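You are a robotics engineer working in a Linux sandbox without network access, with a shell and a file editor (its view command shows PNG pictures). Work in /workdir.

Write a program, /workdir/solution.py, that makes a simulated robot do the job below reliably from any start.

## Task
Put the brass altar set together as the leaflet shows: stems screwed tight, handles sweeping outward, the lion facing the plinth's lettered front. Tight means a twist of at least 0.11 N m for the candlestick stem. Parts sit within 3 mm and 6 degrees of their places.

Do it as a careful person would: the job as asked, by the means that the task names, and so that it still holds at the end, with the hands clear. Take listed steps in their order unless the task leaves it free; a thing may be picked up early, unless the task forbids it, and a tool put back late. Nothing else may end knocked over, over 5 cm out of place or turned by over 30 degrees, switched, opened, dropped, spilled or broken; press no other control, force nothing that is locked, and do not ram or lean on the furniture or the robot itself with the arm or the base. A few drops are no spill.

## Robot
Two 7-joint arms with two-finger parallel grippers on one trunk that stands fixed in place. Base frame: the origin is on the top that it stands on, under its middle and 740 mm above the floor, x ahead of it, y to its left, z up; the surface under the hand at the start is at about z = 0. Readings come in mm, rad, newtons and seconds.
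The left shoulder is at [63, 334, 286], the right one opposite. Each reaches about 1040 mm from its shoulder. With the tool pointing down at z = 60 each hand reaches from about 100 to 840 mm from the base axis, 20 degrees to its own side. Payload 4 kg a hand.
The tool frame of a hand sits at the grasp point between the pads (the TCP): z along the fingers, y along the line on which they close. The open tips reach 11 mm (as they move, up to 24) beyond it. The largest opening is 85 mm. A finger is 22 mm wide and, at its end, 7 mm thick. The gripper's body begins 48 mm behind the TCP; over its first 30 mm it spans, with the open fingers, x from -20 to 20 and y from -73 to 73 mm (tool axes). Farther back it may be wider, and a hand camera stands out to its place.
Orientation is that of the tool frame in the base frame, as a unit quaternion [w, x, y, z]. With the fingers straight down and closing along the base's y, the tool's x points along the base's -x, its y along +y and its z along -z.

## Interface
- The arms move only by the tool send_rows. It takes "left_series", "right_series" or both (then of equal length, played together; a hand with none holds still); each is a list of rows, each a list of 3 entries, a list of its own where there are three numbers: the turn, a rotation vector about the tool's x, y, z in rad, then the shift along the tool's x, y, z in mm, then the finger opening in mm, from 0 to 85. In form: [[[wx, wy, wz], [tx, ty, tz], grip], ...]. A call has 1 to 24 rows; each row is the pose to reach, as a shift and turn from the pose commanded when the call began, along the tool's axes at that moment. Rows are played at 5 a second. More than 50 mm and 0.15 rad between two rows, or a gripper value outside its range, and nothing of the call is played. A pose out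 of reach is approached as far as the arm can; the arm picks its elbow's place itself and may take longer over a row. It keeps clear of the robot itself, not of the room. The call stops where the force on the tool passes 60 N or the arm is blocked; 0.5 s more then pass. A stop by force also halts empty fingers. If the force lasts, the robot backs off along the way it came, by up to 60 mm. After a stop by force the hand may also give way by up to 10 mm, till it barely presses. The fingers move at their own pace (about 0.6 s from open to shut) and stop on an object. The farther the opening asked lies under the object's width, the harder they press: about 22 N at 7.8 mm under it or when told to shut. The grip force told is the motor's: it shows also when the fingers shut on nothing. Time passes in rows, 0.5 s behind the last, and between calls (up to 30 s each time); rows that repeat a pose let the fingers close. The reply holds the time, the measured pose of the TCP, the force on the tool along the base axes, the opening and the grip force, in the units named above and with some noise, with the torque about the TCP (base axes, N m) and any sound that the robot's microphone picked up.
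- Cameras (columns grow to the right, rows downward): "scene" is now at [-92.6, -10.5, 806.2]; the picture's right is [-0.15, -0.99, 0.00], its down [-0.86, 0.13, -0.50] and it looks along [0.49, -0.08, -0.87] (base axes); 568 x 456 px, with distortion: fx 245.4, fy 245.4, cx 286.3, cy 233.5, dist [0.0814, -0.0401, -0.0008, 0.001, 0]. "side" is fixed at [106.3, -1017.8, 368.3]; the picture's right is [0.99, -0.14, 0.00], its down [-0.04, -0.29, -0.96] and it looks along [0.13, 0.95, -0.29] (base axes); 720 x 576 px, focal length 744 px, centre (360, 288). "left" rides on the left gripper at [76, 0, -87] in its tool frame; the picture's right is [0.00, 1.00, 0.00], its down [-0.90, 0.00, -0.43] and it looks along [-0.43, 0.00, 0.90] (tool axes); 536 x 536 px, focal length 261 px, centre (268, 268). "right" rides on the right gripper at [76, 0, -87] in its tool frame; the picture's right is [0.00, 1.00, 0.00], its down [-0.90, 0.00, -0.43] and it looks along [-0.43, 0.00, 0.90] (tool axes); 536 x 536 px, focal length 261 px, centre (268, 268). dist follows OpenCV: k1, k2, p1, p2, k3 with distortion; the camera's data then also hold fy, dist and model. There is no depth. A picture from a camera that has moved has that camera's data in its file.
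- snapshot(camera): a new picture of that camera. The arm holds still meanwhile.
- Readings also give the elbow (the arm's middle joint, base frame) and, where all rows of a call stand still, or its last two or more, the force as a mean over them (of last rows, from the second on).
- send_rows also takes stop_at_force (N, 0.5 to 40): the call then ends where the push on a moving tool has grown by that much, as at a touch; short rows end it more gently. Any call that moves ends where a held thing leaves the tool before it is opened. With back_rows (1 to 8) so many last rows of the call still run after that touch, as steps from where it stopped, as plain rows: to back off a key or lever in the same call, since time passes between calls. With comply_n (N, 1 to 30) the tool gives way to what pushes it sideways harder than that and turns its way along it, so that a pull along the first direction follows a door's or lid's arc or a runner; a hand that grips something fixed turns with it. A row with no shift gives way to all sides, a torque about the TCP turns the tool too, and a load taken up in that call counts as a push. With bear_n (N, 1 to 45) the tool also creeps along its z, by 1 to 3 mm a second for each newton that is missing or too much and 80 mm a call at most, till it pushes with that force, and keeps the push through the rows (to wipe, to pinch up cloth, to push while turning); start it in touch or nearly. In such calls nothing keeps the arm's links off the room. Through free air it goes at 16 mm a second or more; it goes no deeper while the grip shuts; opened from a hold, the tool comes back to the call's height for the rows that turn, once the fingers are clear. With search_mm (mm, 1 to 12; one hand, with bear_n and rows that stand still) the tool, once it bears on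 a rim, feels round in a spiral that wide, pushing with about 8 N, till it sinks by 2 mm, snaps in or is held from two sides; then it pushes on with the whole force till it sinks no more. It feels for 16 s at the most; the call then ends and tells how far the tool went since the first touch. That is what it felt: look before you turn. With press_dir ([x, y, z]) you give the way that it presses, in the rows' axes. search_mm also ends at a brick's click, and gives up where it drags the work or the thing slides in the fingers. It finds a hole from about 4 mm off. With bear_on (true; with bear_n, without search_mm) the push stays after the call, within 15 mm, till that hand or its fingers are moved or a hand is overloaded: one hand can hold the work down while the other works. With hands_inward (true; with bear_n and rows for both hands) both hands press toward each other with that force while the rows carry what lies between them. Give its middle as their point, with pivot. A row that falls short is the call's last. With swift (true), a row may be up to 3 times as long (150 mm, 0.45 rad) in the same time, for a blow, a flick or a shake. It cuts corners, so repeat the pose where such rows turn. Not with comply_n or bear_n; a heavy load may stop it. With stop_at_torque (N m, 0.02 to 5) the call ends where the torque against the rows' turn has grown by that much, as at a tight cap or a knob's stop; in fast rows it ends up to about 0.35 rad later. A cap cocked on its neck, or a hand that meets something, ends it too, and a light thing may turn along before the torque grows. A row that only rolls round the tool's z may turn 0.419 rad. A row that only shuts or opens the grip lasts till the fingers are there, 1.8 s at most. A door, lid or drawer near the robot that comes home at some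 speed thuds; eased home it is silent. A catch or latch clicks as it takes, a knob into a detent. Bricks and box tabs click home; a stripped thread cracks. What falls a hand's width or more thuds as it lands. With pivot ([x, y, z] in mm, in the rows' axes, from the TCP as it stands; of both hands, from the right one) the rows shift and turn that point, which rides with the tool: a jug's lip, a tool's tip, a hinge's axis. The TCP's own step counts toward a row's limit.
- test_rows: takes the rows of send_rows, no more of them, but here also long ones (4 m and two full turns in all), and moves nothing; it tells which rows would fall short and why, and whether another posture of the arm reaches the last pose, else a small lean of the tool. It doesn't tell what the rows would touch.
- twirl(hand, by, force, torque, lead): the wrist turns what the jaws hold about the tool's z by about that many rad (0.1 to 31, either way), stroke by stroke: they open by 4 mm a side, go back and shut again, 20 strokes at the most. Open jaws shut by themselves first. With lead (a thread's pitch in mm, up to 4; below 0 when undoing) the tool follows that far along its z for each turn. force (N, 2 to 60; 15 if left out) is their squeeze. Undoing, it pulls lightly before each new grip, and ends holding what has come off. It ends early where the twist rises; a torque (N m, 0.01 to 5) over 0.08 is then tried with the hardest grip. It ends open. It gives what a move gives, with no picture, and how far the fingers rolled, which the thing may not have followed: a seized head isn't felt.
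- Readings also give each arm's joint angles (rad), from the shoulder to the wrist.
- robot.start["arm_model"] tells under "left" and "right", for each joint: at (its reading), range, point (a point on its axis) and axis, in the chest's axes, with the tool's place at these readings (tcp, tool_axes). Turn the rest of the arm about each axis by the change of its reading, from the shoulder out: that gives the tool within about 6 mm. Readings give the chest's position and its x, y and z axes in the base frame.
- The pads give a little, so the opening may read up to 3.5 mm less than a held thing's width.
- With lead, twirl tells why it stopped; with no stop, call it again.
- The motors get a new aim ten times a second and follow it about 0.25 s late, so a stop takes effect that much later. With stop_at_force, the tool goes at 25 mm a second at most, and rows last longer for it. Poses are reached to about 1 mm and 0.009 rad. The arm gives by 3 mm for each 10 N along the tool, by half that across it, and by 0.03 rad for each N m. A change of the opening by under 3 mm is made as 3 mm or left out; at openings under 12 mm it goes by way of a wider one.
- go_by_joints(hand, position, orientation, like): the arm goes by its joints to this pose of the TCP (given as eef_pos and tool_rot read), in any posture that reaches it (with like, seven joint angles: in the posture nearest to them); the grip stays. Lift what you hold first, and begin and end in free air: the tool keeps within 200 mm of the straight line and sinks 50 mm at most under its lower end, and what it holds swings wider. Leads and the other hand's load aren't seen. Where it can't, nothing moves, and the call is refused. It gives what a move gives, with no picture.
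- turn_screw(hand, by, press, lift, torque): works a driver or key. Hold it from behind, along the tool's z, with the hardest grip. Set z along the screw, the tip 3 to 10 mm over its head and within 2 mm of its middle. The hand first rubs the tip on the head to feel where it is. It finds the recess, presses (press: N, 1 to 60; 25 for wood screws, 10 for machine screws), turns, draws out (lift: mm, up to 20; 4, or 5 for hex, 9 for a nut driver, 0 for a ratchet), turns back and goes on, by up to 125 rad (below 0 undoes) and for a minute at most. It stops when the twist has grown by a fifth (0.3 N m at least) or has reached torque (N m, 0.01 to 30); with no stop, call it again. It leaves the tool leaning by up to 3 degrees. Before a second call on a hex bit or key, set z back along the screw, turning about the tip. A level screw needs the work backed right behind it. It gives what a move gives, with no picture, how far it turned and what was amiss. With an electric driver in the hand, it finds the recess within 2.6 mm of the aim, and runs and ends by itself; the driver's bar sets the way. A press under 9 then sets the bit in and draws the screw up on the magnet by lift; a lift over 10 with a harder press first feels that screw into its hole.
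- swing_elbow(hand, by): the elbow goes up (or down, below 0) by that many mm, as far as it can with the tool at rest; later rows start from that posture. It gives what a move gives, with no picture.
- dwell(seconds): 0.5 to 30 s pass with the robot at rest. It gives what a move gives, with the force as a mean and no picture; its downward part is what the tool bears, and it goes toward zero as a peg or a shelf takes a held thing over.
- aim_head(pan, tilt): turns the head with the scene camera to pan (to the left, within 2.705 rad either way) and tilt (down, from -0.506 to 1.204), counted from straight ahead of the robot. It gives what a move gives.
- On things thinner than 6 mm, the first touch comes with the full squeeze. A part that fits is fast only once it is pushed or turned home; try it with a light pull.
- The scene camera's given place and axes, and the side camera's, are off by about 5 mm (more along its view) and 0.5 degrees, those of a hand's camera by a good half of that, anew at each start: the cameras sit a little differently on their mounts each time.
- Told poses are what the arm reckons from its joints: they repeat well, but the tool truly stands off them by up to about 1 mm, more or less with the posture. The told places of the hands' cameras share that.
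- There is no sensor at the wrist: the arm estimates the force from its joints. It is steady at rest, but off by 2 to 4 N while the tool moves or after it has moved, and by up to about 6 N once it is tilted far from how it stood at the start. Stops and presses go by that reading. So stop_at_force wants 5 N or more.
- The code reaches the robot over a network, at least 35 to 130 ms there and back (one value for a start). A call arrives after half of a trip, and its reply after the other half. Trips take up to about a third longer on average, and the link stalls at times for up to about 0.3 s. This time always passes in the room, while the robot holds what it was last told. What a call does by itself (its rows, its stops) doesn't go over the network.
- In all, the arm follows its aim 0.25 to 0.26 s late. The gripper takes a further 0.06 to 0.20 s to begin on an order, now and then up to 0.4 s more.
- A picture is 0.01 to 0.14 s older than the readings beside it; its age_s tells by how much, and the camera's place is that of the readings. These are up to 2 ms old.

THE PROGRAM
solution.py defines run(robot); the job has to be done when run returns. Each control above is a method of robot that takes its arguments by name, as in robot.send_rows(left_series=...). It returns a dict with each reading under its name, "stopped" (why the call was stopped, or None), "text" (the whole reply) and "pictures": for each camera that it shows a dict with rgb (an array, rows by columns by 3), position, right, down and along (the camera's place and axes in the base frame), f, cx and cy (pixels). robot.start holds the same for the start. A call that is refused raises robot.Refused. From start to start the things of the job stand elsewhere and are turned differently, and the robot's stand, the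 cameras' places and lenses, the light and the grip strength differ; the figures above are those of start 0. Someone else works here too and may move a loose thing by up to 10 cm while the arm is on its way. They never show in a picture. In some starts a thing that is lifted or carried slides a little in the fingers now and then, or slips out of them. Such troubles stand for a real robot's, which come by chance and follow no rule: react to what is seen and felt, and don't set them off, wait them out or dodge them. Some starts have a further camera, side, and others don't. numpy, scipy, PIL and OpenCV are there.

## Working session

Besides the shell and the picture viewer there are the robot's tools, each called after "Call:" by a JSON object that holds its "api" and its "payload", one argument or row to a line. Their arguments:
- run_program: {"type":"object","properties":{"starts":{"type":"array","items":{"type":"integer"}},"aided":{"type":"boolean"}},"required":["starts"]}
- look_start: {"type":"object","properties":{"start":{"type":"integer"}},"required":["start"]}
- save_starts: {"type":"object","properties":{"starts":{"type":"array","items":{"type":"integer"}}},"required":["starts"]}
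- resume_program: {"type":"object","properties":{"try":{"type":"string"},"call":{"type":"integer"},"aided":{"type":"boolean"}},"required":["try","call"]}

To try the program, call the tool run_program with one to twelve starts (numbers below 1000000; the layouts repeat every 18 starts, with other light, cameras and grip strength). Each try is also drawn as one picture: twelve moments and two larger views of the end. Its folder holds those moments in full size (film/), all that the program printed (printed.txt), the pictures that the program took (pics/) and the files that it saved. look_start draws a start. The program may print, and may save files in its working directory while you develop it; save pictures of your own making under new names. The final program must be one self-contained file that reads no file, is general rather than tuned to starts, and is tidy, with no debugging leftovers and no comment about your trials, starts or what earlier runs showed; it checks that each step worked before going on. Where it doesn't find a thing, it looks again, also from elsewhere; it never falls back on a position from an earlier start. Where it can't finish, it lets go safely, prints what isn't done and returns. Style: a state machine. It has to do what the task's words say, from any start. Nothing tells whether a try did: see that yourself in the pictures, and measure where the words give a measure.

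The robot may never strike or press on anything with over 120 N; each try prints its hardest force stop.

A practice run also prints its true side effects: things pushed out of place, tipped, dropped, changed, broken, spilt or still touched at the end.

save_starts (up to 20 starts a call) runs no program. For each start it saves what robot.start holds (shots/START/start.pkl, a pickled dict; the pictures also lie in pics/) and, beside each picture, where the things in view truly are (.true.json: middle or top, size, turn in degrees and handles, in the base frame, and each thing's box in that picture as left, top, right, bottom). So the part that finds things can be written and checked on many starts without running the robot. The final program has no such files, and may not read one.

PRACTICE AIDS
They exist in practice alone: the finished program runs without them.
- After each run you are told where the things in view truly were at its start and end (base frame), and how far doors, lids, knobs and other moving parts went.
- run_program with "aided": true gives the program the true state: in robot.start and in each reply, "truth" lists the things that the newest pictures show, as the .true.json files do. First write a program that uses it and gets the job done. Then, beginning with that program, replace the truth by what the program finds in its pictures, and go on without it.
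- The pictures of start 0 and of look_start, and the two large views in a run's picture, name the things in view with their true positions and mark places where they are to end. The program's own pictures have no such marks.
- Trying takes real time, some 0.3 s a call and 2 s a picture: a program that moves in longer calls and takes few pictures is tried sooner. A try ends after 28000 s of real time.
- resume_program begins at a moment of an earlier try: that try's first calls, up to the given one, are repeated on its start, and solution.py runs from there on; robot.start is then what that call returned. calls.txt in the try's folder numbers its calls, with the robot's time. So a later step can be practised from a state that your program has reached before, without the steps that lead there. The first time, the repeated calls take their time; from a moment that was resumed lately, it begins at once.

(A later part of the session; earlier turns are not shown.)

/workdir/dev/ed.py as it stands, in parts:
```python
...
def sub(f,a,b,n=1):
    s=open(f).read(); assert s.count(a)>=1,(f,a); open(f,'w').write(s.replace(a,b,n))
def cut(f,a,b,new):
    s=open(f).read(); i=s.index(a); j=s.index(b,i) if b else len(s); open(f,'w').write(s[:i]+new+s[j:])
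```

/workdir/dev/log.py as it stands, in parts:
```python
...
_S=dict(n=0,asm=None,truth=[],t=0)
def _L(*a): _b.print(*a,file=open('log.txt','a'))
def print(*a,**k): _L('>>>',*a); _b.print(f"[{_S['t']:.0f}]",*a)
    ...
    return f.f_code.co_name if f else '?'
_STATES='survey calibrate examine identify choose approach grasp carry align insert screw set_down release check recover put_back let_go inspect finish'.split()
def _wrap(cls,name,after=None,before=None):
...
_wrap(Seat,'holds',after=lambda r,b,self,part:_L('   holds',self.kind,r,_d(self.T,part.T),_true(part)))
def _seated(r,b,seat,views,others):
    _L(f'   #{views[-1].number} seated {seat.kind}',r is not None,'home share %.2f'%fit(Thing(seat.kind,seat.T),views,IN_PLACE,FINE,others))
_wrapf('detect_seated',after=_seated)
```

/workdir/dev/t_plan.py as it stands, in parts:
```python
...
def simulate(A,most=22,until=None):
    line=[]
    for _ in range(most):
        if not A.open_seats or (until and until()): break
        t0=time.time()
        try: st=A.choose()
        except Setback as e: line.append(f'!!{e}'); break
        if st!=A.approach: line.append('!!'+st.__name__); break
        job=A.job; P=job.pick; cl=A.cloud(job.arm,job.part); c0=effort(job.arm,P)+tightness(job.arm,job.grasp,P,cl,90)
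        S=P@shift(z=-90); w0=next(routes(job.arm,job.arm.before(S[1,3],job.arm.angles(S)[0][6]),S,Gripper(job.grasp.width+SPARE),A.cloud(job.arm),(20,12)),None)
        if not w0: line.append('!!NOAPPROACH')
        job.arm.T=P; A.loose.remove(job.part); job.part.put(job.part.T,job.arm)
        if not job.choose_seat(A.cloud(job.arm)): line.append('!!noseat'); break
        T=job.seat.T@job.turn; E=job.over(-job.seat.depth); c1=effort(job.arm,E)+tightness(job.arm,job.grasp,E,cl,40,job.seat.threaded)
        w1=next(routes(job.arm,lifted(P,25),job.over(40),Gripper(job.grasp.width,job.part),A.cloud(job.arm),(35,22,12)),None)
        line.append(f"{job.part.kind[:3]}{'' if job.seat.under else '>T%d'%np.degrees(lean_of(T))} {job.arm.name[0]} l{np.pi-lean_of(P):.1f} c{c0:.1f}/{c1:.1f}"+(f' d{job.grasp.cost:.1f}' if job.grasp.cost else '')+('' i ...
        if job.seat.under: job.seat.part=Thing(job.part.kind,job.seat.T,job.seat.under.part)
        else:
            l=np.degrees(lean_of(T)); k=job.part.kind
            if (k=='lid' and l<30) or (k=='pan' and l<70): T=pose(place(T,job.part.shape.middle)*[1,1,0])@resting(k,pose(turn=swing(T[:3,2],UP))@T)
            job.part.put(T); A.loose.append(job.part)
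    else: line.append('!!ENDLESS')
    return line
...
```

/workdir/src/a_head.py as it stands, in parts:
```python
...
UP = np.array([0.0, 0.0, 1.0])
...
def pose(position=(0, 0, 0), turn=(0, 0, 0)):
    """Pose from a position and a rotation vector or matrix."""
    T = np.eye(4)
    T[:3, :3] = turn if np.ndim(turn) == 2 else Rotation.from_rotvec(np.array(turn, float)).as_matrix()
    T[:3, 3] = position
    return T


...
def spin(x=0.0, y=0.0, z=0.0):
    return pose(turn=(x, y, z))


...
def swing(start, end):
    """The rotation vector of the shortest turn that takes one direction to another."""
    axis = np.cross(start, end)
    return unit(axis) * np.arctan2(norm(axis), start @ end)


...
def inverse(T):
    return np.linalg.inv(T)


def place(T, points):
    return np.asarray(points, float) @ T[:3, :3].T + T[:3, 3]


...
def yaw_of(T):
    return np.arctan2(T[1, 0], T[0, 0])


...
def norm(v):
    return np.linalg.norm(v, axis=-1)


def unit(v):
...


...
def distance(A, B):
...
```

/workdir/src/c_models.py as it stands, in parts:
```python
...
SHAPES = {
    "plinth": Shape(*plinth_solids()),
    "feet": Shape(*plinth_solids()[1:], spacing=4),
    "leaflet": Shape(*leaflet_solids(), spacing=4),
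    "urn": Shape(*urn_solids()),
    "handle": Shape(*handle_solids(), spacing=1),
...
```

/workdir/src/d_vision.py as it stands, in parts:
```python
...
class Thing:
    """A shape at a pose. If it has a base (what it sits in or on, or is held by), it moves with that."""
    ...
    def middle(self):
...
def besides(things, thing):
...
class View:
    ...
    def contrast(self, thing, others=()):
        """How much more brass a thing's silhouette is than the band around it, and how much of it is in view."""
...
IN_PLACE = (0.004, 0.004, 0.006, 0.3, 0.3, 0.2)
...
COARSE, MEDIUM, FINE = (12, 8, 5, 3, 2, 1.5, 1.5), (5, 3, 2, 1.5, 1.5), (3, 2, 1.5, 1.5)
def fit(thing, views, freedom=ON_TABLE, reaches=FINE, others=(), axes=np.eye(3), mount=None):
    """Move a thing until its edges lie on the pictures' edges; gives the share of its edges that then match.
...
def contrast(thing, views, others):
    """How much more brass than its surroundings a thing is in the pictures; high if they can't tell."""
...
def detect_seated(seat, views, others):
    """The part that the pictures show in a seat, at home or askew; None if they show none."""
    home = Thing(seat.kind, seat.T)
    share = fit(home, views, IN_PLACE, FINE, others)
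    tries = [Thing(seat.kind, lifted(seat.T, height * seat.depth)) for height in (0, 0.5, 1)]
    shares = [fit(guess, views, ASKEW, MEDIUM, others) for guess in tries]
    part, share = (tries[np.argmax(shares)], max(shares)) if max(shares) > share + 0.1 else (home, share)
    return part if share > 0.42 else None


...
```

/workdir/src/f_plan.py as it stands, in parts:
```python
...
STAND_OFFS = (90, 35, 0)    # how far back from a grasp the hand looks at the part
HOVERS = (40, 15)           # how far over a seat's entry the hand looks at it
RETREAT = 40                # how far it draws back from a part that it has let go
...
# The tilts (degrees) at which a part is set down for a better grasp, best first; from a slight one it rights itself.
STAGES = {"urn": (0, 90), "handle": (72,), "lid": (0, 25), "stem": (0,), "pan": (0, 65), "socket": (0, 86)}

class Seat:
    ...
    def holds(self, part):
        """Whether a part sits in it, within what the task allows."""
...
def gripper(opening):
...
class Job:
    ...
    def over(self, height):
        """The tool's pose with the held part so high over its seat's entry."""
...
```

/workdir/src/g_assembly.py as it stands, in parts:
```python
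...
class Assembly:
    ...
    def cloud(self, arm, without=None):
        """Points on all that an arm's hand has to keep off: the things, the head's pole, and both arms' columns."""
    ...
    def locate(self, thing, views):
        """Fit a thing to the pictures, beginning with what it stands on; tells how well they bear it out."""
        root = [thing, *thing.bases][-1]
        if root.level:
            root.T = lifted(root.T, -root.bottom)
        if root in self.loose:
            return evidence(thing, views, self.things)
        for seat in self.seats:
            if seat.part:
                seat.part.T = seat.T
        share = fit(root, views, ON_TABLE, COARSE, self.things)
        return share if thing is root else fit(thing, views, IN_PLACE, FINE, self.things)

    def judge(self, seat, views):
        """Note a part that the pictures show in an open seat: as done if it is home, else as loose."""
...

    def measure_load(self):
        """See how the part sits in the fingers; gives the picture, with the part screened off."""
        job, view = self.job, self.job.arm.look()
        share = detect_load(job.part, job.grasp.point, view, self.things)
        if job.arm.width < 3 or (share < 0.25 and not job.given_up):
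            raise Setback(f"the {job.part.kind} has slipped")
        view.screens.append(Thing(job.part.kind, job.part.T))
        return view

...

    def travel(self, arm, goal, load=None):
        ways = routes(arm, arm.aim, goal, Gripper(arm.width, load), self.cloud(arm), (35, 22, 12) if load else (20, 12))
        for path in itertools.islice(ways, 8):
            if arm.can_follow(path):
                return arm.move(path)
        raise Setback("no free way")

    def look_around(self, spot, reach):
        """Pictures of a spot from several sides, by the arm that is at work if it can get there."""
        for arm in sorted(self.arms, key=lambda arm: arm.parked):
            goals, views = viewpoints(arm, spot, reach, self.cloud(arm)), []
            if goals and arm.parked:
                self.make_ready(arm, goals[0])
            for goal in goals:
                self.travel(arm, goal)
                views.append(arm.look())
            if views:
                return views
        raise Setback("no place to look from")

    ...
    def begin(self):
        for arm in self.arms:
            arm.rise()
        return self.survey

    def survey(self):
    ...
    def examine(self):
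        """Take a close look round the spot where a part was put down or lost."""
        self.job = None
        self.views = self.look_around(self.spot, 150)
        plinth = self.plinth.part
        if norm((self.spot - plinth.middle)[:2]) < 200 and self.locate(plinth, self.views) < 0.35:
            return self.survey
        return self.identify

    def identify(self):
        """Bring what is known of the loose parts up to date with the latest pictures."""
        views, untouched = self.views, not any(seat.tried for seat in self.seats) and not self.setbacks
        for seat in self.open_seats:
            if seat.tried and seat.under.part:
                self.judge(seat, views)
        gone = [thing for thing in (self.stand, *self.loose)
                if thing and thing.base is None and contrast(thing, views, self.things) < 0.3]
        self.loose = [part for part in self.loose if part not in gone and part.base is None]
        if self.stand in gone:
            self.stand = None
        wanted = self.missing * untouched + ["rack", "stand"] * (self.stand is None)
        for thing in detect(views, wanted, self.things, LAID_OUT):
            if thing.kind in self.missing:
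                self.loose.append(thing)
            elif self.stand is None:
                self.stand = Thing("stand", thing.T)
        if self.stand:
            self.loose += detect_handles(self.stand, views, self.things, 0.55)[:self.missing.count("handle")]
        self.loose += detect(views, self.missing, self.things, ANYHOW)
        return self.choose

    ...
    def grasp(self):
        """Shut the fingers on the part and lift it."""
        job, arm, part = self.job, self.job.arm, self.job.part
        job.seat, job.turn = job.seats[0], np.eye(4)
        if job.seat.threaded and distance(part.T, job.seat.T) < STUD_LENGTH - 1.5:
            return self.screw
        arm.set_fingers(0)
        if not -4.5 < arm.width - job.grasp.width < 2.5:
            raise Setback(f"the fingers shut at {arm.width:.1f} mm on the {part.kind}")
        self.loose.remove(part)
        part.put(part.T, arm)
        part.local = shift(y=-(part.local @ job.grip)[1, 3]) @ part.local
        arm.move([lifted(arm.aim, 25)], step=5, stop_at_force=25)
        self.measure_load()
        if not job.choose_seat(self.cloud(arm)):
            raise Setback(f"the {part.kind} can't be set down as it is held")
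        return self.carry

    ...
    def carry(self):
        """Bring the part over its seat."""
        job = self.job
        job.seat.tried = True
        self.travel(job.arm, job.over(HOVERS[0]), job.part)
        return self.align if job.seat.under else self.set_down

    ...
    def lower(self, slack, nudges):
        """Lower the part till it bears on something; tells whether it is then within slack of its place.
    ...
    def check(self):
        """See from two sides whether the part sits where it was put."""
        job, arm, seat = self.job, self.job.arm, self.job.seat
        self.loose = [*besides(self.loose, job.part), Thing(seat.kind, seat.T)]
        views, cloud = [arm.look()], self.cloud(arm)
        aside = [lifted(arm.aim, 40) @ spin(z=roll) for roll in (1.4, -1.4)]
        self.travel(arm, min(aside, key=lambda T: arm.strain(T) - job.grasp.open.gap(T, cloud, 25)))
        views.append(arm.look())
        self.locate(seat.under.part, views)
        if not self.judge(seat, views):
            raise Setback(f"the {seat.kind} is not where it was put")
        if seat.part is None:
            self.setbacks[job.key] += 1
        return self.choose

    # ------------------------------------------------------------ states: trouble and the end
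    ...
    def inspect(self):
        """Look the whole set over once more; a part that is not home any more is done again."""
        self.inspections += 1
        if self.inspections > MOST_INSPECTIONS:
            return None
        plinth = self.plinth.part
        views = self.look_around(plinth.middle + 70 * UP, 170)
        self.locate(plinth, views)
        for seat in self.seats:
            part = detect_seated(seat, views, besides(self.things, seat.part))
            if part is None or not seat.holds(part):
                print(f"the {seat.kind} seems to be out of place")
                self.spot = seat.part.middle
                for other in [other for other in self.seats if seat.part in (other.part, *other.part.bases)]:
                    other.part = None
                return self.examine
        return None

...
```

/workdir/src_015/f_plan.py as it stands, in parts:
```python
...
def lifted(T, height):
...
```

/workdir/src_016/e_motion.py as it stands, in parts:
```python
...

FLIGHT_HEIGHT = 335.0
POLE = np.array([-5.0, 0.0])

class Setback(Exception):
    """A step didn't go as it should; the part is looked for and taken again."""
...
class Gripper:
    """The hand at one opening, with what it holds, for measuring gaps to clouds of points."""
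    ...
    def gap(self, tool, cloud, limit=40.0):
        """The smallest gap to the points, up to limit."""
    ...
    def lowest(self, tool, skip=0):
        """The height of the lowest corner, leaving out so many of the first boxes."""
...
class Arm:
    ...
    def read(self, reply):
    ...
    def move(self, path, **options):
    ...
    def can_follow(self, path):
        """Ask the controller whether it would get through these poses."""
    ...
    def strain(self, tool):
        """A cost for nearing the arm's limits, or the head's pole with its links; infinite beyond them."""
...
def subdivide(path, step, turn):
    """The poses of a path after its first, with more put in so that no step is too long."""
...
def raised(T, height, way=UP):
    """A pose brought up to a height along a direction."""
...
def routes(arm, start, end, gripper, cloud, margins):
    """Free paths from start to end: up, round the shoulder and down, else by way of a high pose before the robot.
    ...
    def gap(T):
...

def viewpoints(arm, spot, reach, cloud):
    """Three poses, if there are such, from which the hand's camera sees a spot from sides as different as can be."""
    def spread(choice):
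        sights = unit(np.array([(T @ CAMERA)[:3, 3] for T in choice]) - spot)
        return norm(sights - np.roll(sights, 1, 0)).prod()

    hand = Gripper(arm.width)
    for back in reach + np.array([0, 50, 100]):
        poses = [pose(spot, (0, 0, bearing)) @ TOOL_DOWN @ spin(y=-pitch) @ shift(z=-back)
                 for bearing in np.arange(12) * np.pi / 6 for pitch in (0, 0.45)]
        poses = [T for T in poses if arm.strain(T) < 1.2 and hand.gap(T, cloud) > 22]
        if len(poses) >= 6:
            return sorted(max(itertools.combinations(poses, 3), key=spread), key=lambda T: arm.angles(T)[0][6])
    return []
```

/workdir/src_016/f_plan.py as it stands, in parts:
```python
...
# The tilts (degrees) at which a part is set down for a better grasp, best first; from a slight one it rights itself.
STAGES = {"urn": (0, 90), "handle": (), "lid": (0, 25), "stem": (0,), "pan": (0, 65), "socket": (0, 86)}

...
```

```bash
cd /workdir && cp -r src src_017 && cat dev/ed.py && python3 - <<'EOF'
exec(open('dev/ed.py').read())
sub('src/e_motion.py','''def viewpoints(''','''def low_routes(arm, start, end, gripper, cloud):
    """Free paths on which a load keeps level and low, so that it falls little if it slips; the lowest first."""
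    def allowed(T):
        return min(CARRY_MARGIN, *(least + 0.25 * norm((T - stop)[:2, 3]) for stop, least in ends))

    def clear_height(T):
        T, wanted = lifted(T, CARRY_HEIGHT - gripper.lowest(T)), allowed(T)
        while T[2, 3] < FLIGHT_HEIGHT and (lack := wanted - gripper.gap(T, cloud, wanted)) > 0:
            T = lifted(T, lack + 3)
        return T[2, 3]

    ends = [(T, gripper.gap(T, cloud) - 0.5) for T in (start, end)]
    tilt = swing(start[:3, :3] @ end[2, :3], UP)
    short = yaw_of(end @ inverse(pose(turn=tilt) @ start))
    way, rated = (end - start)[:3, 3], []
    for yaw, bow in itertools.product((short, short - 2 * np.pi * np.sign(short)), (0, 0.12, -0.12, 0.25, -0.25, 0.45, -0.45)):
        count = int(max(norm(way) * (1 + abs(bow)) / 25, abs(yaw) / 0.12, norm(tilt) / 0.1)) + 2
        poses = [pose(start[:3, 3] + t * way + bow * np.sin(np.pi * t) * np.cross(UP, way),
                      (spin(z=t * yaw) @ pose(turn=t * tilt) @ start)[:3, :3]) for t in np.linspace(0, 1, count)]
        if all(np.isfinite(arm.strain(T)) for T in poses):
            needed = [start[2, 3], *map(clear_height, poses[1:-1]), end[2, 3]]
            heights = [max(needed[max(i - 1, 0):i + 2]) for i in range(count)]
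            path = [start, *(lifted(T, height - T[2, 3]) for T, height in zip(poses, heights)), end]
            rated.append((sum((distance(A, B) + 5) * gripper.lowest(B) ** 2 for A, B in zip(path, path[1:])), path))
    for _, path in sorted(rated, key=lambda entry: entry[0]):
        if all(np.isfinite(arm.strain(T)) and gripper.gap(T, cloud) > 0.7 * allowed(T) for T in subdivide(path, 15, 0.1)):
            yield path[1:]


def viewpoints(''')
sub('src/e_motion.py','FLIGHT_HEIGHT = 335.0\n','FLIGHT_HEIGHT, CARRY_HEIGHT, CARRY_MARGIN = 335.0, 28.0, 20.0\n')
sub('src/f_plan.py','HOVERS = (40, 15) ','HOVERS = (32, 12) ')
sub('dev/t_plan.py','''w1=next(routes(job.arm,lifted(P,25),job.over(40),Gripper(job.grasp.width,job.part),A.cloud(job.arm),(35,22,12)),None)''','''G=Gripper(job.grasp.width,job.part); t1=time.time(); w1=next(low_routes(job.arm,lifted(P,25),job.over(HOVERS[0]),G,A.cloud(job.arm)),None); hs=' h%.0f/%.0f(%.1fs)'%(np.mean([G.lowest(q) for q in w1]),max(G.lowest(q) for q in w1),time.time()-t1) if w1 else ' HIGH'
        w1=w1 or next(routes(job.arm,lifted(P,25),job.over(HOVERS[0]),G,A.cloud(job.arm),(35,22,12)),None)''')
sub('dev/t_plan.py','''c{c0:.1f}/{c1:.1f}"+''','''c{c0:.1f}/{c1:.1f}"+hs+''')
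EOF
(python3 -m dev.t_plan 0 3 > /tmp/o1 2>&1 &); python3 -m dev.t_plan 6 12; sleep 8; cat /tmp/o1
```

```text
import os; os.chdir('/workdir')
def sub(f,a,b,n=1):
    s=open(f).read(); assert s.count(a)>=1,(f,a); open(f,'w').write(s.replace(a,b,n))
def cut(f,a,b,new):
    s=open(f).read(); i=s.index(a); j=s.index(b,i) if b else len(s); open(f,'w').write(s[:i]+new+s[j:])
{'urn': 1060, 'handle': 190, 'lid': 1274, 'stem': 154, 'pan': 252, 'socket': 175} 2.4903955459594727
6 46s urn r l0.0 c0.1/0.1 h43/54(0.3s); han r l1.0 c1.7/2.0 h84/124(1.0s) d0.8; han r l0.5 c0.7/0.6 h62/137(0.6s) d0.8; lid r l0.0 c0.3/0.1 h67/154(0.8s); ste>T0 l l0.5 c0.6/2.0 h43/69(1.1s) d0.3; ste r l0.0 c0.1/0.9 h51/93(1.0s) 8s; ste>T0 r l0.8 c1.3/2.3 HIGH d1.2; ste r l0.0 c0.1/1.0 h61/158(0.9s); pan r l0.0 c0.2/0.1 h106/174(0.8s) 8s; pan r l0.0 c0.3/0.2 h107/174(0.9s); soc l l0.0 c0.1/0.6 h133/174(0.8s) d0.3 16s; soc l l0.3 c0.2/0.5 h72/174(1.2s) d0.8
12 46s urn r l0.0 c0.1/0.1 h71/83(0.4s); han r l0.0 c0.1/0.1 h77/139(0.8s) d0.3; han r l0.0 c0.5/0.1 h64/124(0.3s) d0.3; lid l l0.3 c0.4/0.4 h78/162(1.0s); ste r l0.0 c0.1/0.9 h47/93(0.3s) 5s; ste>T0 l l0.5 c1.1/1.9 h29/32(0.3s) d0.3; ste r l0.0 c0.2/1.0 h60/93(0.2s) 4s; pan r l0.0 c0.2/0.1 h75/174(1.6s) 8s; pan l l0.0 c0.3/0.2 h92/174(1.6s); soc r l0.0 c0.1/0.6 h141/174(0.8s) d0.3 18s; soc r l0.3 c0.2/0.4 h71/174(1.7s) d0.8
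{'urn': 1060, 'handle': 190, 'lid': 1274, 'stem': 154, 'pan': 252, 'socket': 175} 2.5572476387023926
0 45s urn r l0.0 c0.1/0.1 h71/83(0.8s); han l l0.3 c0.4/0.3 h80/124(0.8s) d0.3; han l l0.0 c0.7/0.3 h72/139(1.4s) d0.3; lid r l0.3 c0.2/0.3 h106/176(1.0s); ste r l0.0 c0.7/0.9 h51/93(0.2s) d0.3; ste>T0 l l0.8 c1.2/1.2 h47/79(1.5s) d0.3; ste r l0.0 c0.1/1.0 h62/172(1.5s); pan r l0.3 c0.3/0.2 h83/174(1.4s) d0.3 9s; pan l l0.3 c0.2/0.3 h65/174(0.5s) d0.3; soc l l0.0 c0.1/0.6 h104/174(1.1s) d0.3 17s; soc r l0.0 c0.1/0.5 h74/174(1.6s) d0.3
3 53s urn r l0.0 c0.1/0.1 h73/82(0.4s); han l l0.3 c0.6/0.2 h69/124(1.0s) d0.3; han r l0.5 c0.8/0.6 h83/139(1.4s) d0.8; lid r l0.3 c0.2/0.2 h104/150(1.2s); ste r l0.0 c0.1/0.9 h50/93(0.4s) 5s; ste>T91 r l0.2 c0.4/0.5 HIGH; ste>T0 l l0.5 c0.6/2.1 h80/170(0.8s) d0.3; ste r l0.0 c0.1/1.0 h94/192(1.4s); pan r l0.0 c0.2/0.1 h79/174(2.1s) 9s; pan r l0.0 c0.3/0.2 h114/174(0.6s); soc l l0.0 c0.1/0.6 h98/174(1.5s) d0.3 19s; soc r l0.3 c0.4/0.4 h77/175(1.6s) d0.8
```

```bash
cd /workdir && python3 - <<'EOF'
exec(open('dev/ed.py').read())
cut('src/e_motion.py','''    way, rated = (end - start)''','''        if all(np.isfinite(arm.strain(T)) for T in poses):
            needed''','''    a, b, rated = start[:3, 3], end[:3, 3], []
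    bends = [(0.5, 0), *itertools.product((0.4, 1.0), (-240, -120, 120, 240))]
    for yaw, (along, aside) in itertools.product((short, short - 2 * np.pi * np.sign(short)), bends):
        via = a + along * (b - a) + aside * unit(np.cross(UP, b - a))
        count = int(max((norm(via - a) + norm(b - via)) / 28, abs(yaw) / 0.12, norm(tilt) / 0.1)) + 2
        poses = [pose((1 - t) ** 2 * a + 2 * t * (1 - t) * via + t ** 2 * b,
                      (spin(z=t * yaw) @ pose(turn=t * tilt) @ start)[:3, :3]) for t in np.linspace(0, 1, count)]
''')
EOF
(python3 -m dev.t_plan 0 3 > /tmp/o1 2>&1 &); python3 -m dev.t_plan 6 12; sleep 12; cat /tmp/o1
```

```text
{'urn': 1060, 'handle': 190, 'lid': 1274, 'stem': 154, 'pan': 252, 'socket': 175} 2.4597785472869873
6 51s urn r l0.0 c0.1/0.1 h43/54(0.5s); han r l1.0 c1.7/2.0 h74/124(1.1s) d0.8; han r l0.5 c0.7/0.6 h63/137(0.7s) d0.8; lid r l0.0 c0.3/0.1 h67/154(0.8s); ste>T0 l l0.5 c0.6/2.0 h47/75(1.5s) d0.3; ste r l0.0 c0.1/0.9 h54/93(1.5s) 8s; ste>T0 r l0.8 c1.3/2.3 h31/47(0.2s) d1.2; ste r l0.0 c0.1/1.0 h60/164(1.4s); pan r l0.0 c0.2/0.1 h90/174(1.4s) 8s; pan r l0.0 c0.3/0.2 h102/174(1.8s); soc l l0.0 c0.1/0.6 h133/174(1.6s) d0.3 17s; soc l l0.3 c0.2/0.5 h70/174(1.8s) d0.8
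12 47s urn r l0.0 c0.1/0.1 h71/83(0.5s); han r l0.0 c0.1/0.1 h78/139(0.9s) d0.3; han r l0.0 c0.5/0.1 h61/124(0.4s) d0.3; lid l l0.3 c0.4/0.4 h106/154(1.3s); ste r l0.0 c0.1/0.9 h49/93(0.5s) 5s; ste>T0 l l0.5 c1.1/1.9 h29/32(0.7s) d0.3; ste r l0.0 c0.2/1.0 h63/93(0.4s) 4s; pan r l0.0 c0.2/0.1 h65/174(2.1s) 8s; pan l l0.0 c0.3/0.2 h88/174(2.0s); soc r l0.0 c0.1/0.6 h140/174(1.5s) d0.3 17s; soc r l0.3 c0.2/0.4 h67/174(2.5s) d0.8 5s
{'urn': 1060, 'handle': 190, 'lid': 1274, 'stem': 154, 'pan': 252, 'socket': 175} 2.45871901512146
0 50s urn r l0.0 c0.1/0.1 h60/82(1.1s); han l l0.3 c0.4/0.3 h82/124(1.1s) d0.3; han l l0.0 c0.7/0.3 h53/124(1.7s) d0.3; lid r l0.3 c0.2/0.3 h112/165(1.4s); ste r l0.0 c0.7/0.9 h54/93(0.4s) d0.3; ste>T0 l l0.8 c1.2/1.2 h42/83(2.2s) d0.3; ste r l0.0 c0.1/1.0 h81/118(1.9s) 4s; pan r l0.3 c0.3/0.2 h99/174(2.1s) d0.3 10s; pan l l0.3 c0.2/0.3 h95/174(0.9s) d0.3; soc l l0.0 c0.1/0.6 h120/174(1.8s) d0.3 17s; soc r l0.0 c0.1/0.5 h99/174(2.2s) d0.3 4s
3 54s urn r l0.0 c0.1/0.1 h66/82(0.6s); han l l0.3 c0.6/0.2 h59/124(1.1s) d0.3; han r l0.5 c0.8/0.6 h78/139(1.4s) d0.8; lid r l0.3 c0.2/0.2 h97/152(1.6s); ste r l0.0 c0.1/0.9 h52/93(0.7s) 5s; ste>T91 r l0.2 c0.4/0.5 h36/45(2.2s); ste>T0 l l0.5 c0.6/2.1 h46/68(1.5s) d0.3; ste r l0.0 c0.1/1.0 h106/153(2.0s) 5s; pan r l0.0 c0.2/0.1 h111/174(2.1s) 9s; pan r l0.0 c0.3/0.2 h111/174(0.7s); soc l l0.0 c0.1/0.6 h90/174(2.2s) d0.3 18s; soc r l0.3 c0.4/0.4 h96/174(2.5s) d0.8 4s
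```

```bash
cd /workdir && python3 - <<'EOF'
exec(open('dev/ed.py').read())
cut('src/e_motion.py','def low_routes(','def viewpoints(','''def low_routes(arm, start, end, gripper, cloud):
    """Free paths on which a load keeps level and low, round things rather than over them, in case it slips.

    The lanes beside the straight line are searched, for the load turning the short way round and then the long way.
    """
    def allowed(T):
        return min(CARRY_MARGIN, *(least + 0.25 * norm((T - stop)[:2, 3]) for stop, least in ends))

    def cleared(T):
        T, wanted = lifted(T, CARRY_HEIGHT - gripper.lowest(T)), allowed(T)
        while T[2, 3] < FLIGHT_HEIGHT and (lack := wanted - gripper.gap(T, cloud, wanted)) > 0:
            T = lifted(T, lack + 5)
        return T if T[2, 3] < FLIGHT_HEIGHT and np.isfinite(arm.strain(T)) else None

    def extended(cost, path, T):
        return cost + distance(path[-1], T) * max(gripper.lowest(path[-1]), gripper.lowest(T)) ** 2, [*path, T]

    ends = [(T, gripper.gap(T, cloud) - 0.5) for T in (start, end)]
    way, tilt = (end - start)[:3, 3], swing(start[:3, :3] @ end[2, :3], UP)
    aside, short = 30 * unit(np.cross(UP, way)), yaw_of(end @ inverse(pose(turn=tilt) @ start))
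    for yaw in (short, short - 2 * np.pi * np.sign(short)):
        count = int(max(norm(way) / 25, abs(yaw) / 0.2, norm(tilt) / 0.15)) + 2
        lanes = {0: (0.0, [start])}
        for i in range(1, count + 1):
            t, width, before, lanes = i / count, min(6, 2 * i, 2 * (count - i)), lanes, {}
            turn = (spin(z=t * yaw) @ pose(turn=t * tilt) @ start)[:3, :3]
            for lane in range(-width, width + 1):
                feeders = [before[other] for other in before if abs(other - lane) <= 2]
                T = None if not feeders else end if i == count else cleared(pose(start[:3, 3] + t * way + lane * aside, turn))
                if T is not None:
                    lanes[lane] = min((extended(*feeder, T) for feeder in feeders), key=lambda entry: entry[0])
        for _, poses in lanes.values():
            path = [start, *(raised(T, max(U[2, 3] for U in poses[max(i - 1, 0):i + 2])) for i, T in enumerate(poses)), end]
            if all(gripper.gap(T, cloud) > 0.6 * allowed(T) for T in subdivide(path, 12, 0.1)):
                yield path[1:]


''')
EOF
(python3 -m dev.t_plan 0 3 > /tmp/o1 2>&1 &); python3 -m dev.t_plan 6 12; sleep 12; cat /tmp/o1
```

```text
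{'urn': 1060, 'handle': 190, 'lid': 1274, 'stem': 154, 'pan': 252, 'socket': 175} 2.2568771839141846
6 46s urn r l0.0 c0.1/0.1 h46/54(0.2s); han r l1.0 c1.7/2.0 h59/124(1.0s) d0.8; han r l0.5 c0.7/0.6 h50/124(1.2s) d0.8; lid r l0.0 c0.3/0.1 h64/157(1.0s); ste>T0 l l0.5 c0.6/2.0 h33/43(1.4s) d0.3; ste r l0.0 c0.1/0.9 h52/93(1.0s) 7s; ste>T0 r l0.8 c1.3/2.3 h30/33(0.1s) d1.2; ste r l0.0 c0.1/1.0 h46/93(0.8s); pan r l0.0 c0.2/0.1 h104/174(0.8s) 8s; pan r l0.0 c0.3/0.2 h102/174(1.3s); soc l l0.0 c0.1/0.6 h119/174(0.8s) d0.3 16s; soc l l0.3 c0.2/0.5 h73/174(1.4s) d0.8
12 45s urn r l0.0 c0.1/0.1 h61/85(0.5s); han r l0.0 c0.1/0.1 h64/124(1.0s) d0.3; han r l0.0 c0.5/0.1 h61/124(0.5s) d0.3; lid l l0.3 c0.4/0.4 h84/148(0.8s); ste r l0.0 c0.1/0.9 h48/93(0.5s) 5s; ste>T0 l l0.5 c1.1/1.9 h31/33(0.2s) d0.3; ste r l0.0 c0.2/1.0 h61/93(0.2s) 4s; pan r l0.0 c0.2/0.1 h84/174(1.5s) 7s; pan l l0.0 c0.3/0.2 h101/174(1.6s); soc r l0.0 c0.1/0.6 h140/174(0.8s) d0.3 18s; soc r l0.3 c0.2/0.4 h62/174(2.2s) d0.8 4s
{'urn': 1060, 'handle': 190, 'lid': 1274, 'stem': 154, 'pan': 252, 'socket': 175} 2.2381577491760254
0 45s urn r l0.0 c0.1/0.1 h50/64(0.6s); han l l0.3 c0.4/0.3 h70/124(0.6s) d0.3; han l l0.0 c0.7/0.3 h48/124(0.9s) d0.3; lid r l0.3 c0.2/0.3 h55/148(1.4s); ste r l0.0 c0.7/0.9 h52/93(0.4s) d0.3; ste>T0 l l0.8 c1.2/1.2 h33/46(1.9s) d0.3; ste r l0.0 c0.1/1.0 HIGH 4s; pan r l0.3 c0.3/0.2 h86/174(1.7s) d0.3 9s; pan l l0.3 c0.2/0.3 h70/174(0.7s) d0.3; soc l l0.0 c0.1/0.6 h118/174(1.2s) d0.3 16s; soc r l0.0 c0.1/0.5 h61/174(1.8s) d0.3
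3 55s urn r l0.0 c0.1/0.1 h75/85(0.5s); han l l0.3 c0.6/0.2 h57/124(1.0s) d0.3; han r l0.5 c0.8/0.6 h49/124(1.4s) d0.8; lid r l0.3 c0.2/0.2 h88/164(3.6s); ste r l0.0 c0.1/0.9 h51/93(0.4s) 4s; ste>T91 r l0.2 c0.4/0.5 h33/43(1.3s); ste>T0 l l0.5 c0.6/2.1 h39/78(2.4s) d0.3; ste r l0.0 c0.1/1.0 h42/93(1.8s) 4s; pan r l0.0 c0.2/0.1 h73/174(1.8s) 9s; pan r l0.0 c0.3/0.2 h88/174(0.5s); soc l l0.0 c0.1/0.6 h93/174(1.5s) d0.3 19s; soc r l0.3 c0.4/0.4 h61/174(2.4s) d0.8 5s
```

```bash
cd /workdir && python3 - <<'EOF'
exec(open('dev/ed.py').read())
G='src/g_assembly.py'
sub('src/d_vision.py','''    return part if share > 0.42 else None''','''    return part if share > 0.42 and share * contrast(part, views, others) > 0.3 else None''')
sub(G,'''    def measure_load(self):''','''    def look_at(self, seat):
        """Close pictures of a seat, with what it is on fitted to them."""
        views = self.look_around(place(seat.T, SHAPES[seat.kind].middle), 110)
        self.locate(seat.under.part, views)
        return views

    def found_in(self, seats):
        """Whether a lost part turns up in one of these seats."""
        return any(self.judge(seat, self.look_at(seat)) for seat in seats if seat.tried and seat.under.part)

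    def confirmed(self, seat, views):
        part = detect_seated(seat, views, besides(self.things, seat.part))
        return part is not None and seat.holds(part)

    def measure_load(self):''')
cut(G,'''    def travel(self''','''    def look_around(''','''    def travel(self, arm, goal, load=None):
        task = (arm, arm.aim, goal, Gripper(arm.width, load), self.cloud(arm))
        ways = itertools.chain(low_routes(*task), routes(*task, (25, 12))) if load else routes(*task, (20, 12))
        for path in itertools.islice(ways, 8):
            if arm.can_follow(path):
                return arm.move(path, step=20 if load else 32)
        raise Setback("no free way")

''')
sub(G,'''        self.job = None
        self.views = self.look_around(self.spot, 150)''','''        self.job = None
        if self.found_in(seat for seat in self.open_seats if seat.under.part and norm((seat.T[:3, 3] - self.spot)[:2]) < 45):
            return self.choose
        self.views = self.look_around(self.spot, 150)''')
sub(G,'''        views, untouched = self.views, not any(seat.tried for seat in self.seats) and not self.setbacks
        for seat in self.open_seats:
            if seat.tried and seat.under.part:
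                self.judge(seat, views)
''','''        views, untouched = self.views, not any(seat.tried for seat in self.seats) and not self.setbacks
''')
sub(G,'''            return self.survey
        pairs =''','''            return self.choose if self.found_in(seats) else self.survey
        pairs =''')
sub(G,'''        job.seat.tried = True
        self.travel''','''        job.seat.tried = True
        self.travel''')
sub(G,'''        self.measure_load()
        self.lower(3, (0, 0))''','''        self.setbacks[job.key] += 1
        self.measure_load()
        self.lower(3, (0, 0))''')
cut(G,'''        for seat in self.seats:
            part = detect_seated''','''                print(f"the {seat.kind} seems''','''        for seat in self.seats:
            if not self.confirmed(seat, views) and not self.confirmed(seat, self.look_at(seat)):
''')
sub(G,'''                for other in [other for other in self.seats if seat.part in (other.part, *other.part.bases)]:
                    other.part = None
''','''                for other in [other for other in self.seats if seat.part in (other.part, *other.part.bases)]:
                    other.part = None
''')
sub('src/f_plan.py','"handle": (72,), ','"handle": (), ')
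sub('dev/log.py','''_STATES='survey''','''_STATES='survey''')
sub('dev/log.py','''def _seated(r,b,seat,views,others):
    _L(f'   #{views[-1].number} seated {seat.kind}',r is not None,'home share %.2f'%fit(Thing(seat.kind,seat.T),views,IN_PLACE,FINE,others))''','''def _seated(r,b,seat,views,others):
    h=Thing(seat.kind,seat.T)
    _L(f'   #{views[-1].number} seated {seat.kind}',r is not None,'home share %.2f'%fit(h,views,IN_PLACE,FINE,others),'contrast %.2f'%contrast(h,views,others))''')
open('dev/log.py','a').write('''
def _rec(self):
    j=self.job
    if j and j.held: _b.print(f"[{_S['t']:.0f}] ({j.part.kind} at {j.part.middle.round()} bottom {j.part.bottom:.0f}, grasped at t={_S.get('tg',0):.0f})")
_wrap(Assembly,'recover',before=_rec)
_wrap(Arm,'set_fingers',after=lambda r,b,self,o:_S.update(tg=_S['t']) if o==0 and self.width>3 else None)
''')
EOF
bash dev/build.sh dev/log.py
```

```text
1916 solution.py
```

Call:
{"api": "run_program", "payload": {
  "starts": [18,21,22,23,24,25,26,28,29,30,31,34],
  "aided": true
}}

```text
start 18: the program ran to its end; ended at 1794 s after 1200 calls; force stops 0; side effects: br urn is still touched; picture: runs/018_start18/film.png
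truly, at the start (base frame, mm): altar plinth middle [359.0, -72.0, 31.0], turned -99.0 degrees; brass urn middle [384.0, -323.0, 51.0], turned 82.0 degrees; urn handle middle [201.0, -356.0, 45.0], turned -85.0 degrees; urn handle middle [207.0, -421.0, 45.0], turned -85.0 degrees; lion lid middle [251.0, -515.0, 32.0], turned -164.0 degrees; drip pan middle [114.0, 21.0, 7.0], turned -19.0 degrees; candle socket middle [213.0, 2.0, 16.0], turned -122.0 degrees; drip pan middle [281.0, 387.0, 7.0], turned -90.0 degrees; candle socket middle [218.0, 107.0, 16.0], turned -123.0 degrees; candlestick stem middle [333.0, 225.0, 14.0], turned -103.0 degrees; candlestick stem middle [275.0, -390.0, 45.0], turned -127.0 degrees; gift box leaflet middle [551.0, -430.0, 133.0], turned 90.0 degrees; xylophone leaflet middle [559.0, -870.0, 133.0], turned -90.0 degrees; red gift box lid flap middle [530.0, -50.0, 2.0], turned to -0.0 degrees (shut 90.0, open 0.0); red gift box lid middle [597.0, -50.0, 2.0], turned to -0.0 degrees (shut 90.0, open 0.0); teal banded bamboo tube middle [335.0, -829.0, 9.0], turned -90.0 degrees
truly, at the end (base frame, mm): altar plinth middle [359.0, -72.0, 31.0], turned -99.0 degrees; brass urn middle [360.0, -72.0, 73.0], turned 81.0 degrees; urn handle middle [201.0, -356.0, 45.0], turned -85.0 degrees; urn handle middle [207.0, -421.0, 45.0], turned -85.0 degrees; lion lid middle [251.0, -515.0, 32.0], turned -164.0 degrees; drip pan middle [114.0, 21.0, 7.0], turned -19.0 degrees; candle socket middle [213.0, 2.0, 16.0], turned -122.0 degrees; drip pan middle [281.0, 387.0, 7.0], turned -90.0 degrees; candle socket middle [218.0, 107.0, 16.0], turned -123.0 degrees; candlestick stem middle [333.0, 225.0, 14.0], turned -103.0 degrees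; candlestick stem middle [275.0, -390.0, 45.0], turned -127.0 degrees; red gift box lid flap middle [530.0, -50.0, 2.0], turned to -0.0 degrees (shut 90.0, open 0.0); red gift box lid middle [597.0, -50.0, 2.0], turned to -0.0 degrees (shut 90.0, open 0.0); red gift box left lid wing middle [595.0, -145.0, 2.0], turned to 0.0 degrees (shut 90.0, open 0.0); red gift box right lid wing middle [595.0, 44.0, 2.0], turned to 0.0 degrees (shut 90.0, open 0.0); red gift box back wall middle [669.0, -50.0, 2.0], turned to -0.0 degrees (shut 90.0, open 0.0)
truly, parts that move: red gift box lid flap turns from 90 (shut) to 0 (open) degrees: -0 at the start, -0 to -0 on the way, -0 at the end; red gift box lid turns from 90 (shut) to 0 (open) degrees: -0 at the start, -0 to -0 on the way, -0 at the end; red gift box left lid wing turns from 90 (shut) to 0 (open) degrees: 0 at the start, 0 to 0 on the way, 0 at the end; red gift box back wall turns from 90 (shut) to 0 (open) degrees: -0 at the start, -0 to -0 on the way, -0 at the end; red gift box right lid wing turns from 90 (shut) to 0 (open) degrees: 0 at the start, 0 to 0 on the way, 0 at the end; red gift box left back ear turns from 90 (shut) to 0 (open) degrees: 0 at the start, 0 to 0 on the way, 0 at the end
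[213] (search urn)
[254] (search urn)
[256] insert: the urn doesn't go in
[256] (urn at [359. -74.  88.] bottom 37, grasped at t=142)
[386] (search urn)
[428] (search urn)
[429] insert: the urn doesn't go in
[429] (urn at [358. -73.  87.] bottom 36, grasped at t=314)
[562] (search urn)
[605] (search urn)
[606] insert: the urn doesn't go in
[606] (urn at [359. -73.  88.] bottom 37, grasped at t=490)
[735] (search urn)
[776] (search urn)
[777] insert: the urn doesn't go in
[777] (urn at [356. -74.  87.] bottom 36, grasped at t=663)
[905] (search urn)
[945] (search urn)
[947] insert: the urn doesn't go in
[947] (urn at [358. -74.  87.] bottom 36, grasped at t=835)
[1082] (search urn)
[1124] (search urn)
[1126] insert: the urn doesn't go in
[1126] (urn at [358. -74.  87.] bottom 36, grasped at t=1009)
[1260] (search urn)
[1301] (search urn)
[1303] insert: the urn doesn't go in
[1303] (urn at [356. -73.  87.] bottom 36, grasped at t=1188)
[1439] (search urn)
[1481] (search urn)
[1482] insert: the urn doesn't go in
[1482] (urn at [358. -73.  87.] bottom 36, grasped at t=1368)
[1615] (search urn)
[1655] (search urn)
[1657] insert: the urn doesn't go in
[1657] (urn at [360. -74.  88.] bottom 37, grasped at t=1546)
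[1784] (search urn)
[1794] WATCHDOG after 1201 calls
[1794] real time 2584 cpu 76 calls 1201

start 21: the program ran to its end; ended at 1081 s after 446 calls; force stops 0; side effects: none; picture: runs/018_start21/film.png
truly, at the start (base frame, mm): altar plinth middle [310.0, -50.0, 31.0], turned -90.0 degrees; brass urn middle [325.0, -300.0, 51.0], turned -70.0 degrees; urn handle middle [199.0, -373.0, 45.0], turned -84.0 degrees; urn handle middle [206.0, -438.0, 45.0], turned -84.0 degrees; lion lid middle [188.0, -173.0, 32.0], turned -25.0 degrees; drip pan middle [342.0, 191.0, 7.0], turned -105.0 degrees; candle socket middle [194.0, -99.0, 16.0], turned -128.0 degrees; drip pan middle [192.0, 161.0, 7.0], turned 99.0 degrees; candle socket middle [231.0, 375.0, 16.0], turned 111.0 degrees; candlestick stem middle [108.0, 202.0, 14.0], turned 123.0 degrees; candlestick stem middle [316.0, -410.0, 45.0], turned -79.0 degrees; gift box leaflet middle [501.0, -430.0, 133.0], turned 90.0 degrees; red gift box lid middle [547.0, -50.0, 2.0], turned to -0.0 degrees (shut 90.0, open 0.0); red gift box right lid wing middle [545.0, 44.0, 2.0], turned to 0.0 degrees (shut 90.0, open 0.0); red gift box lid flap middle [480.0, -50.0, 2.0], turned to -0.0 degrees (shut 90.0, open 0.0); red gift box back wall middle [619.0, -50.0, 2.0], turned to -0.0 degrees (shut 90.0, open 0.0)
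truly, at the end (base frame, mm): altar plinth middle [309.0, -50.0, 31.0], turned -90.0 degrees; brass urn middle [308.0, -51.0, 65.0], turned -90.0 degrees; urn handle middle [308.0, 6.0, 117.0], turned 90.0 degrees; urn handle middle [308.0, -107.0, 117.0], turned -90.0 degrees; lion lid middle [309.0, -50.0, 140.0], turned -90.0 degrees; drip pan middle [309.0, 59.0, 135.0], turned -105.0 degrees; candle socket middle [309.0, 59.0, 147.0], turned -143.0 degrees; drip pan middle [309.0, -160.0, 135.0], turned 84.0 degrees; candle socket middle [309.0, -160.0, 147.0], turned 33.0 degrees; candlestick stem middle [309.0, 60.0, 97.0], turned 84.0 degrees; candlestick stem middle [309.0, -160.0, 97.0], turned 28.0 degrees; teal banded bamboo tube middle [285.0, -829.0, 9.0], turned -90.0 degrees
truly, parts that move: red gift box lid turns from 90 (shut) to 0 (open) degrees: -0 at the start, -0 to -0 on the way, -0 at the end; red gift box right lid wing turns from 90 (shut) to 0 (open) degrees: 0 at the start, 0 to 0 on the way, 0 at the end; red gift box lid flap turns from 90 (shut) to 0 (open) degrees: -0 at the start, -0 to -0 on the way, -0 at the end; red gift box back wall turns from 90 (shut) to 0 (open) degrees: -0 at the start, -0 to -0 on the way, -0 at the end; red gift box right back ear turns from 90 (shut) to 0 (open) degrees: 0 at the start, 0 to 0 on the way, 0 at the end; red gift box left lid wing turns from 90 (shut) to 0 (open) degrees: 0 at the start, 0 to 0 on the way, 0 at the end; red gift box left back ear turns from 90 (shut) to 0 (open) degrees: 0 at the start, 0 to 0 on the way, 0 at the end
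[1081] the altar set is together
[1081] real time 1197 cpu 95 calls 446

start 22: the program ran to its end; ended at 1177 s after 491 calls; force stops 0; side effects: none; picture: runs/018_start22/film.png
truly, at the start (base frame, mm): altar plinth middle [349.0, -58.0, 31.0], turned -96.0 degrees; brass urn middle [185.0, -140.0, 51.0], turned -180.0 degrees; urn handle middle [260.0, -339.0, 45.0], turned -110.0 degrees; urn handle middle [238.0, -400.0, 45.0], turned -110.0 degrees; lion lid middle [296.0, -512.0, 32.0], turned 37.0 degrees; drip pan middle [390.0, 183.0, 7.0], turned -68.0 degrees; candle socket middle [482.0, 61.0, 16.0], turned 22.0 degrees; drip pan middle [135.0, 22.0, 7.0], turned 81.0 degrees; candle socket middle [327.0, 216.0, 16.0], turned 178.0 degrees; candlestick stem middle [203.0, 124.0, 14.0], turned 55.0 degrees; candlestick stem middle [355.0, -316.0, 45.0], turned -58.0 degrees; gift box leaflet middle [551.0, -430.0, 133.0], turned 90.0 degrees; handle stand middle [249.0, -370.0, 10.0], turned -110.0 degrees; red gift box lid flap middle [530.0, -50.0, 2.0], turned to -0.0 degrees (shut 90.0, open 0.0); red gift box right lid wing middle [595.0, 44.0, 2.0], turned to 0.0 degrees (shut 90.0, open 0.0); red gift box lid middle [597.0, -50.0, 2.0], turned to -0.0 degrees (shut 90.0, open 0.0)
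truly, at the end (base frame, mm): altar plinth middle [349.0, -58.0, 31.0], turned -96.0 degrees; brass urn middle [349.0, -57.0, 65.0], turned -96.0 degrees; urn handle middle [354.0, -2.0, 117.0], turned 84.0 degrees; urn handle middle [343.0, -113.0, 117.0], turned -95.0 degrees; lion lid middle [348.0, -57.0, 140.0], turned -95.0 degrees; drip pan middle [361.0, 52.0, 135.0], turned -105.0 degrees; candle socket middle [360.0, 52.0, 147.0], turned 47.0 degrees; drip pan middle [338.0, -167.0, 135.0], turned 75.0 degrees; candle socket middle [338.0, -167.0, 147.0], turned 105.0 degrees; candlestick stem middle [361.0, 52.0, 97.0], turned -87.0 degrees; candlestick stem middle [338.0, -167.0, 97.0], turned 4.0 degrees
truly, parts that move: red gift box lid flap turns from 90 (shut) to 0 (open) degrees: -0 at the start, -0 to -0 on the way, -0 at the end; red gift box right lid wing turns from 90 (shut) to 0 (open) degrees: 0 at the start, 0 to 0 on the way, 0 at the end; red gift box lid turns from 90 (shut) to 0 (open) degrees: -0 at the start, -0 to -0 on the way, -0 at the end; red gift box right back ear turns from 90 (shut) to 0 (open) degrees: 0 at the start, 0 to 0 on the way, 0 at the end; red gift box back wall turns from 90 (shut) to 0 (open) degrees: -0 at the start, -0 to -0 on the way, -0 at the end; red gift box left lid wing turns from 90 (shut) to 0 (open) degrees: 0 at the start, 0 to 0 on the way, 0 at the end; red gift box left back ear turns from 90 (shut) to 0 (open) degrees: 0 at the start, 0 to 0 on the way, 0 at the end
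[78] calibrate: it found no way there; nothing moved
[405] carry: the right hand was stopped: stopped in row 22 (right hand): the held thing left the tool; the commanded pose is now the measured one
[405] (lid at [ 377. -409.  231.] bottom 199, grasped at t=395)
[722] grasp: the right hand was stopped: stopped in row 6 (right hand): the held thing left the tool; the commanded pose is now the measured one
[722] (stem at [180. 210.  72.] bottom 27, grasped at t=720)
[1177] the altar set is together
[1177] real time 1222 cpu 138 calls 491

start 23: the program ran to its end; ended at 1018 s after 423 calls; force stops 0; side effects: none; picture: runs/018_start23/film.png
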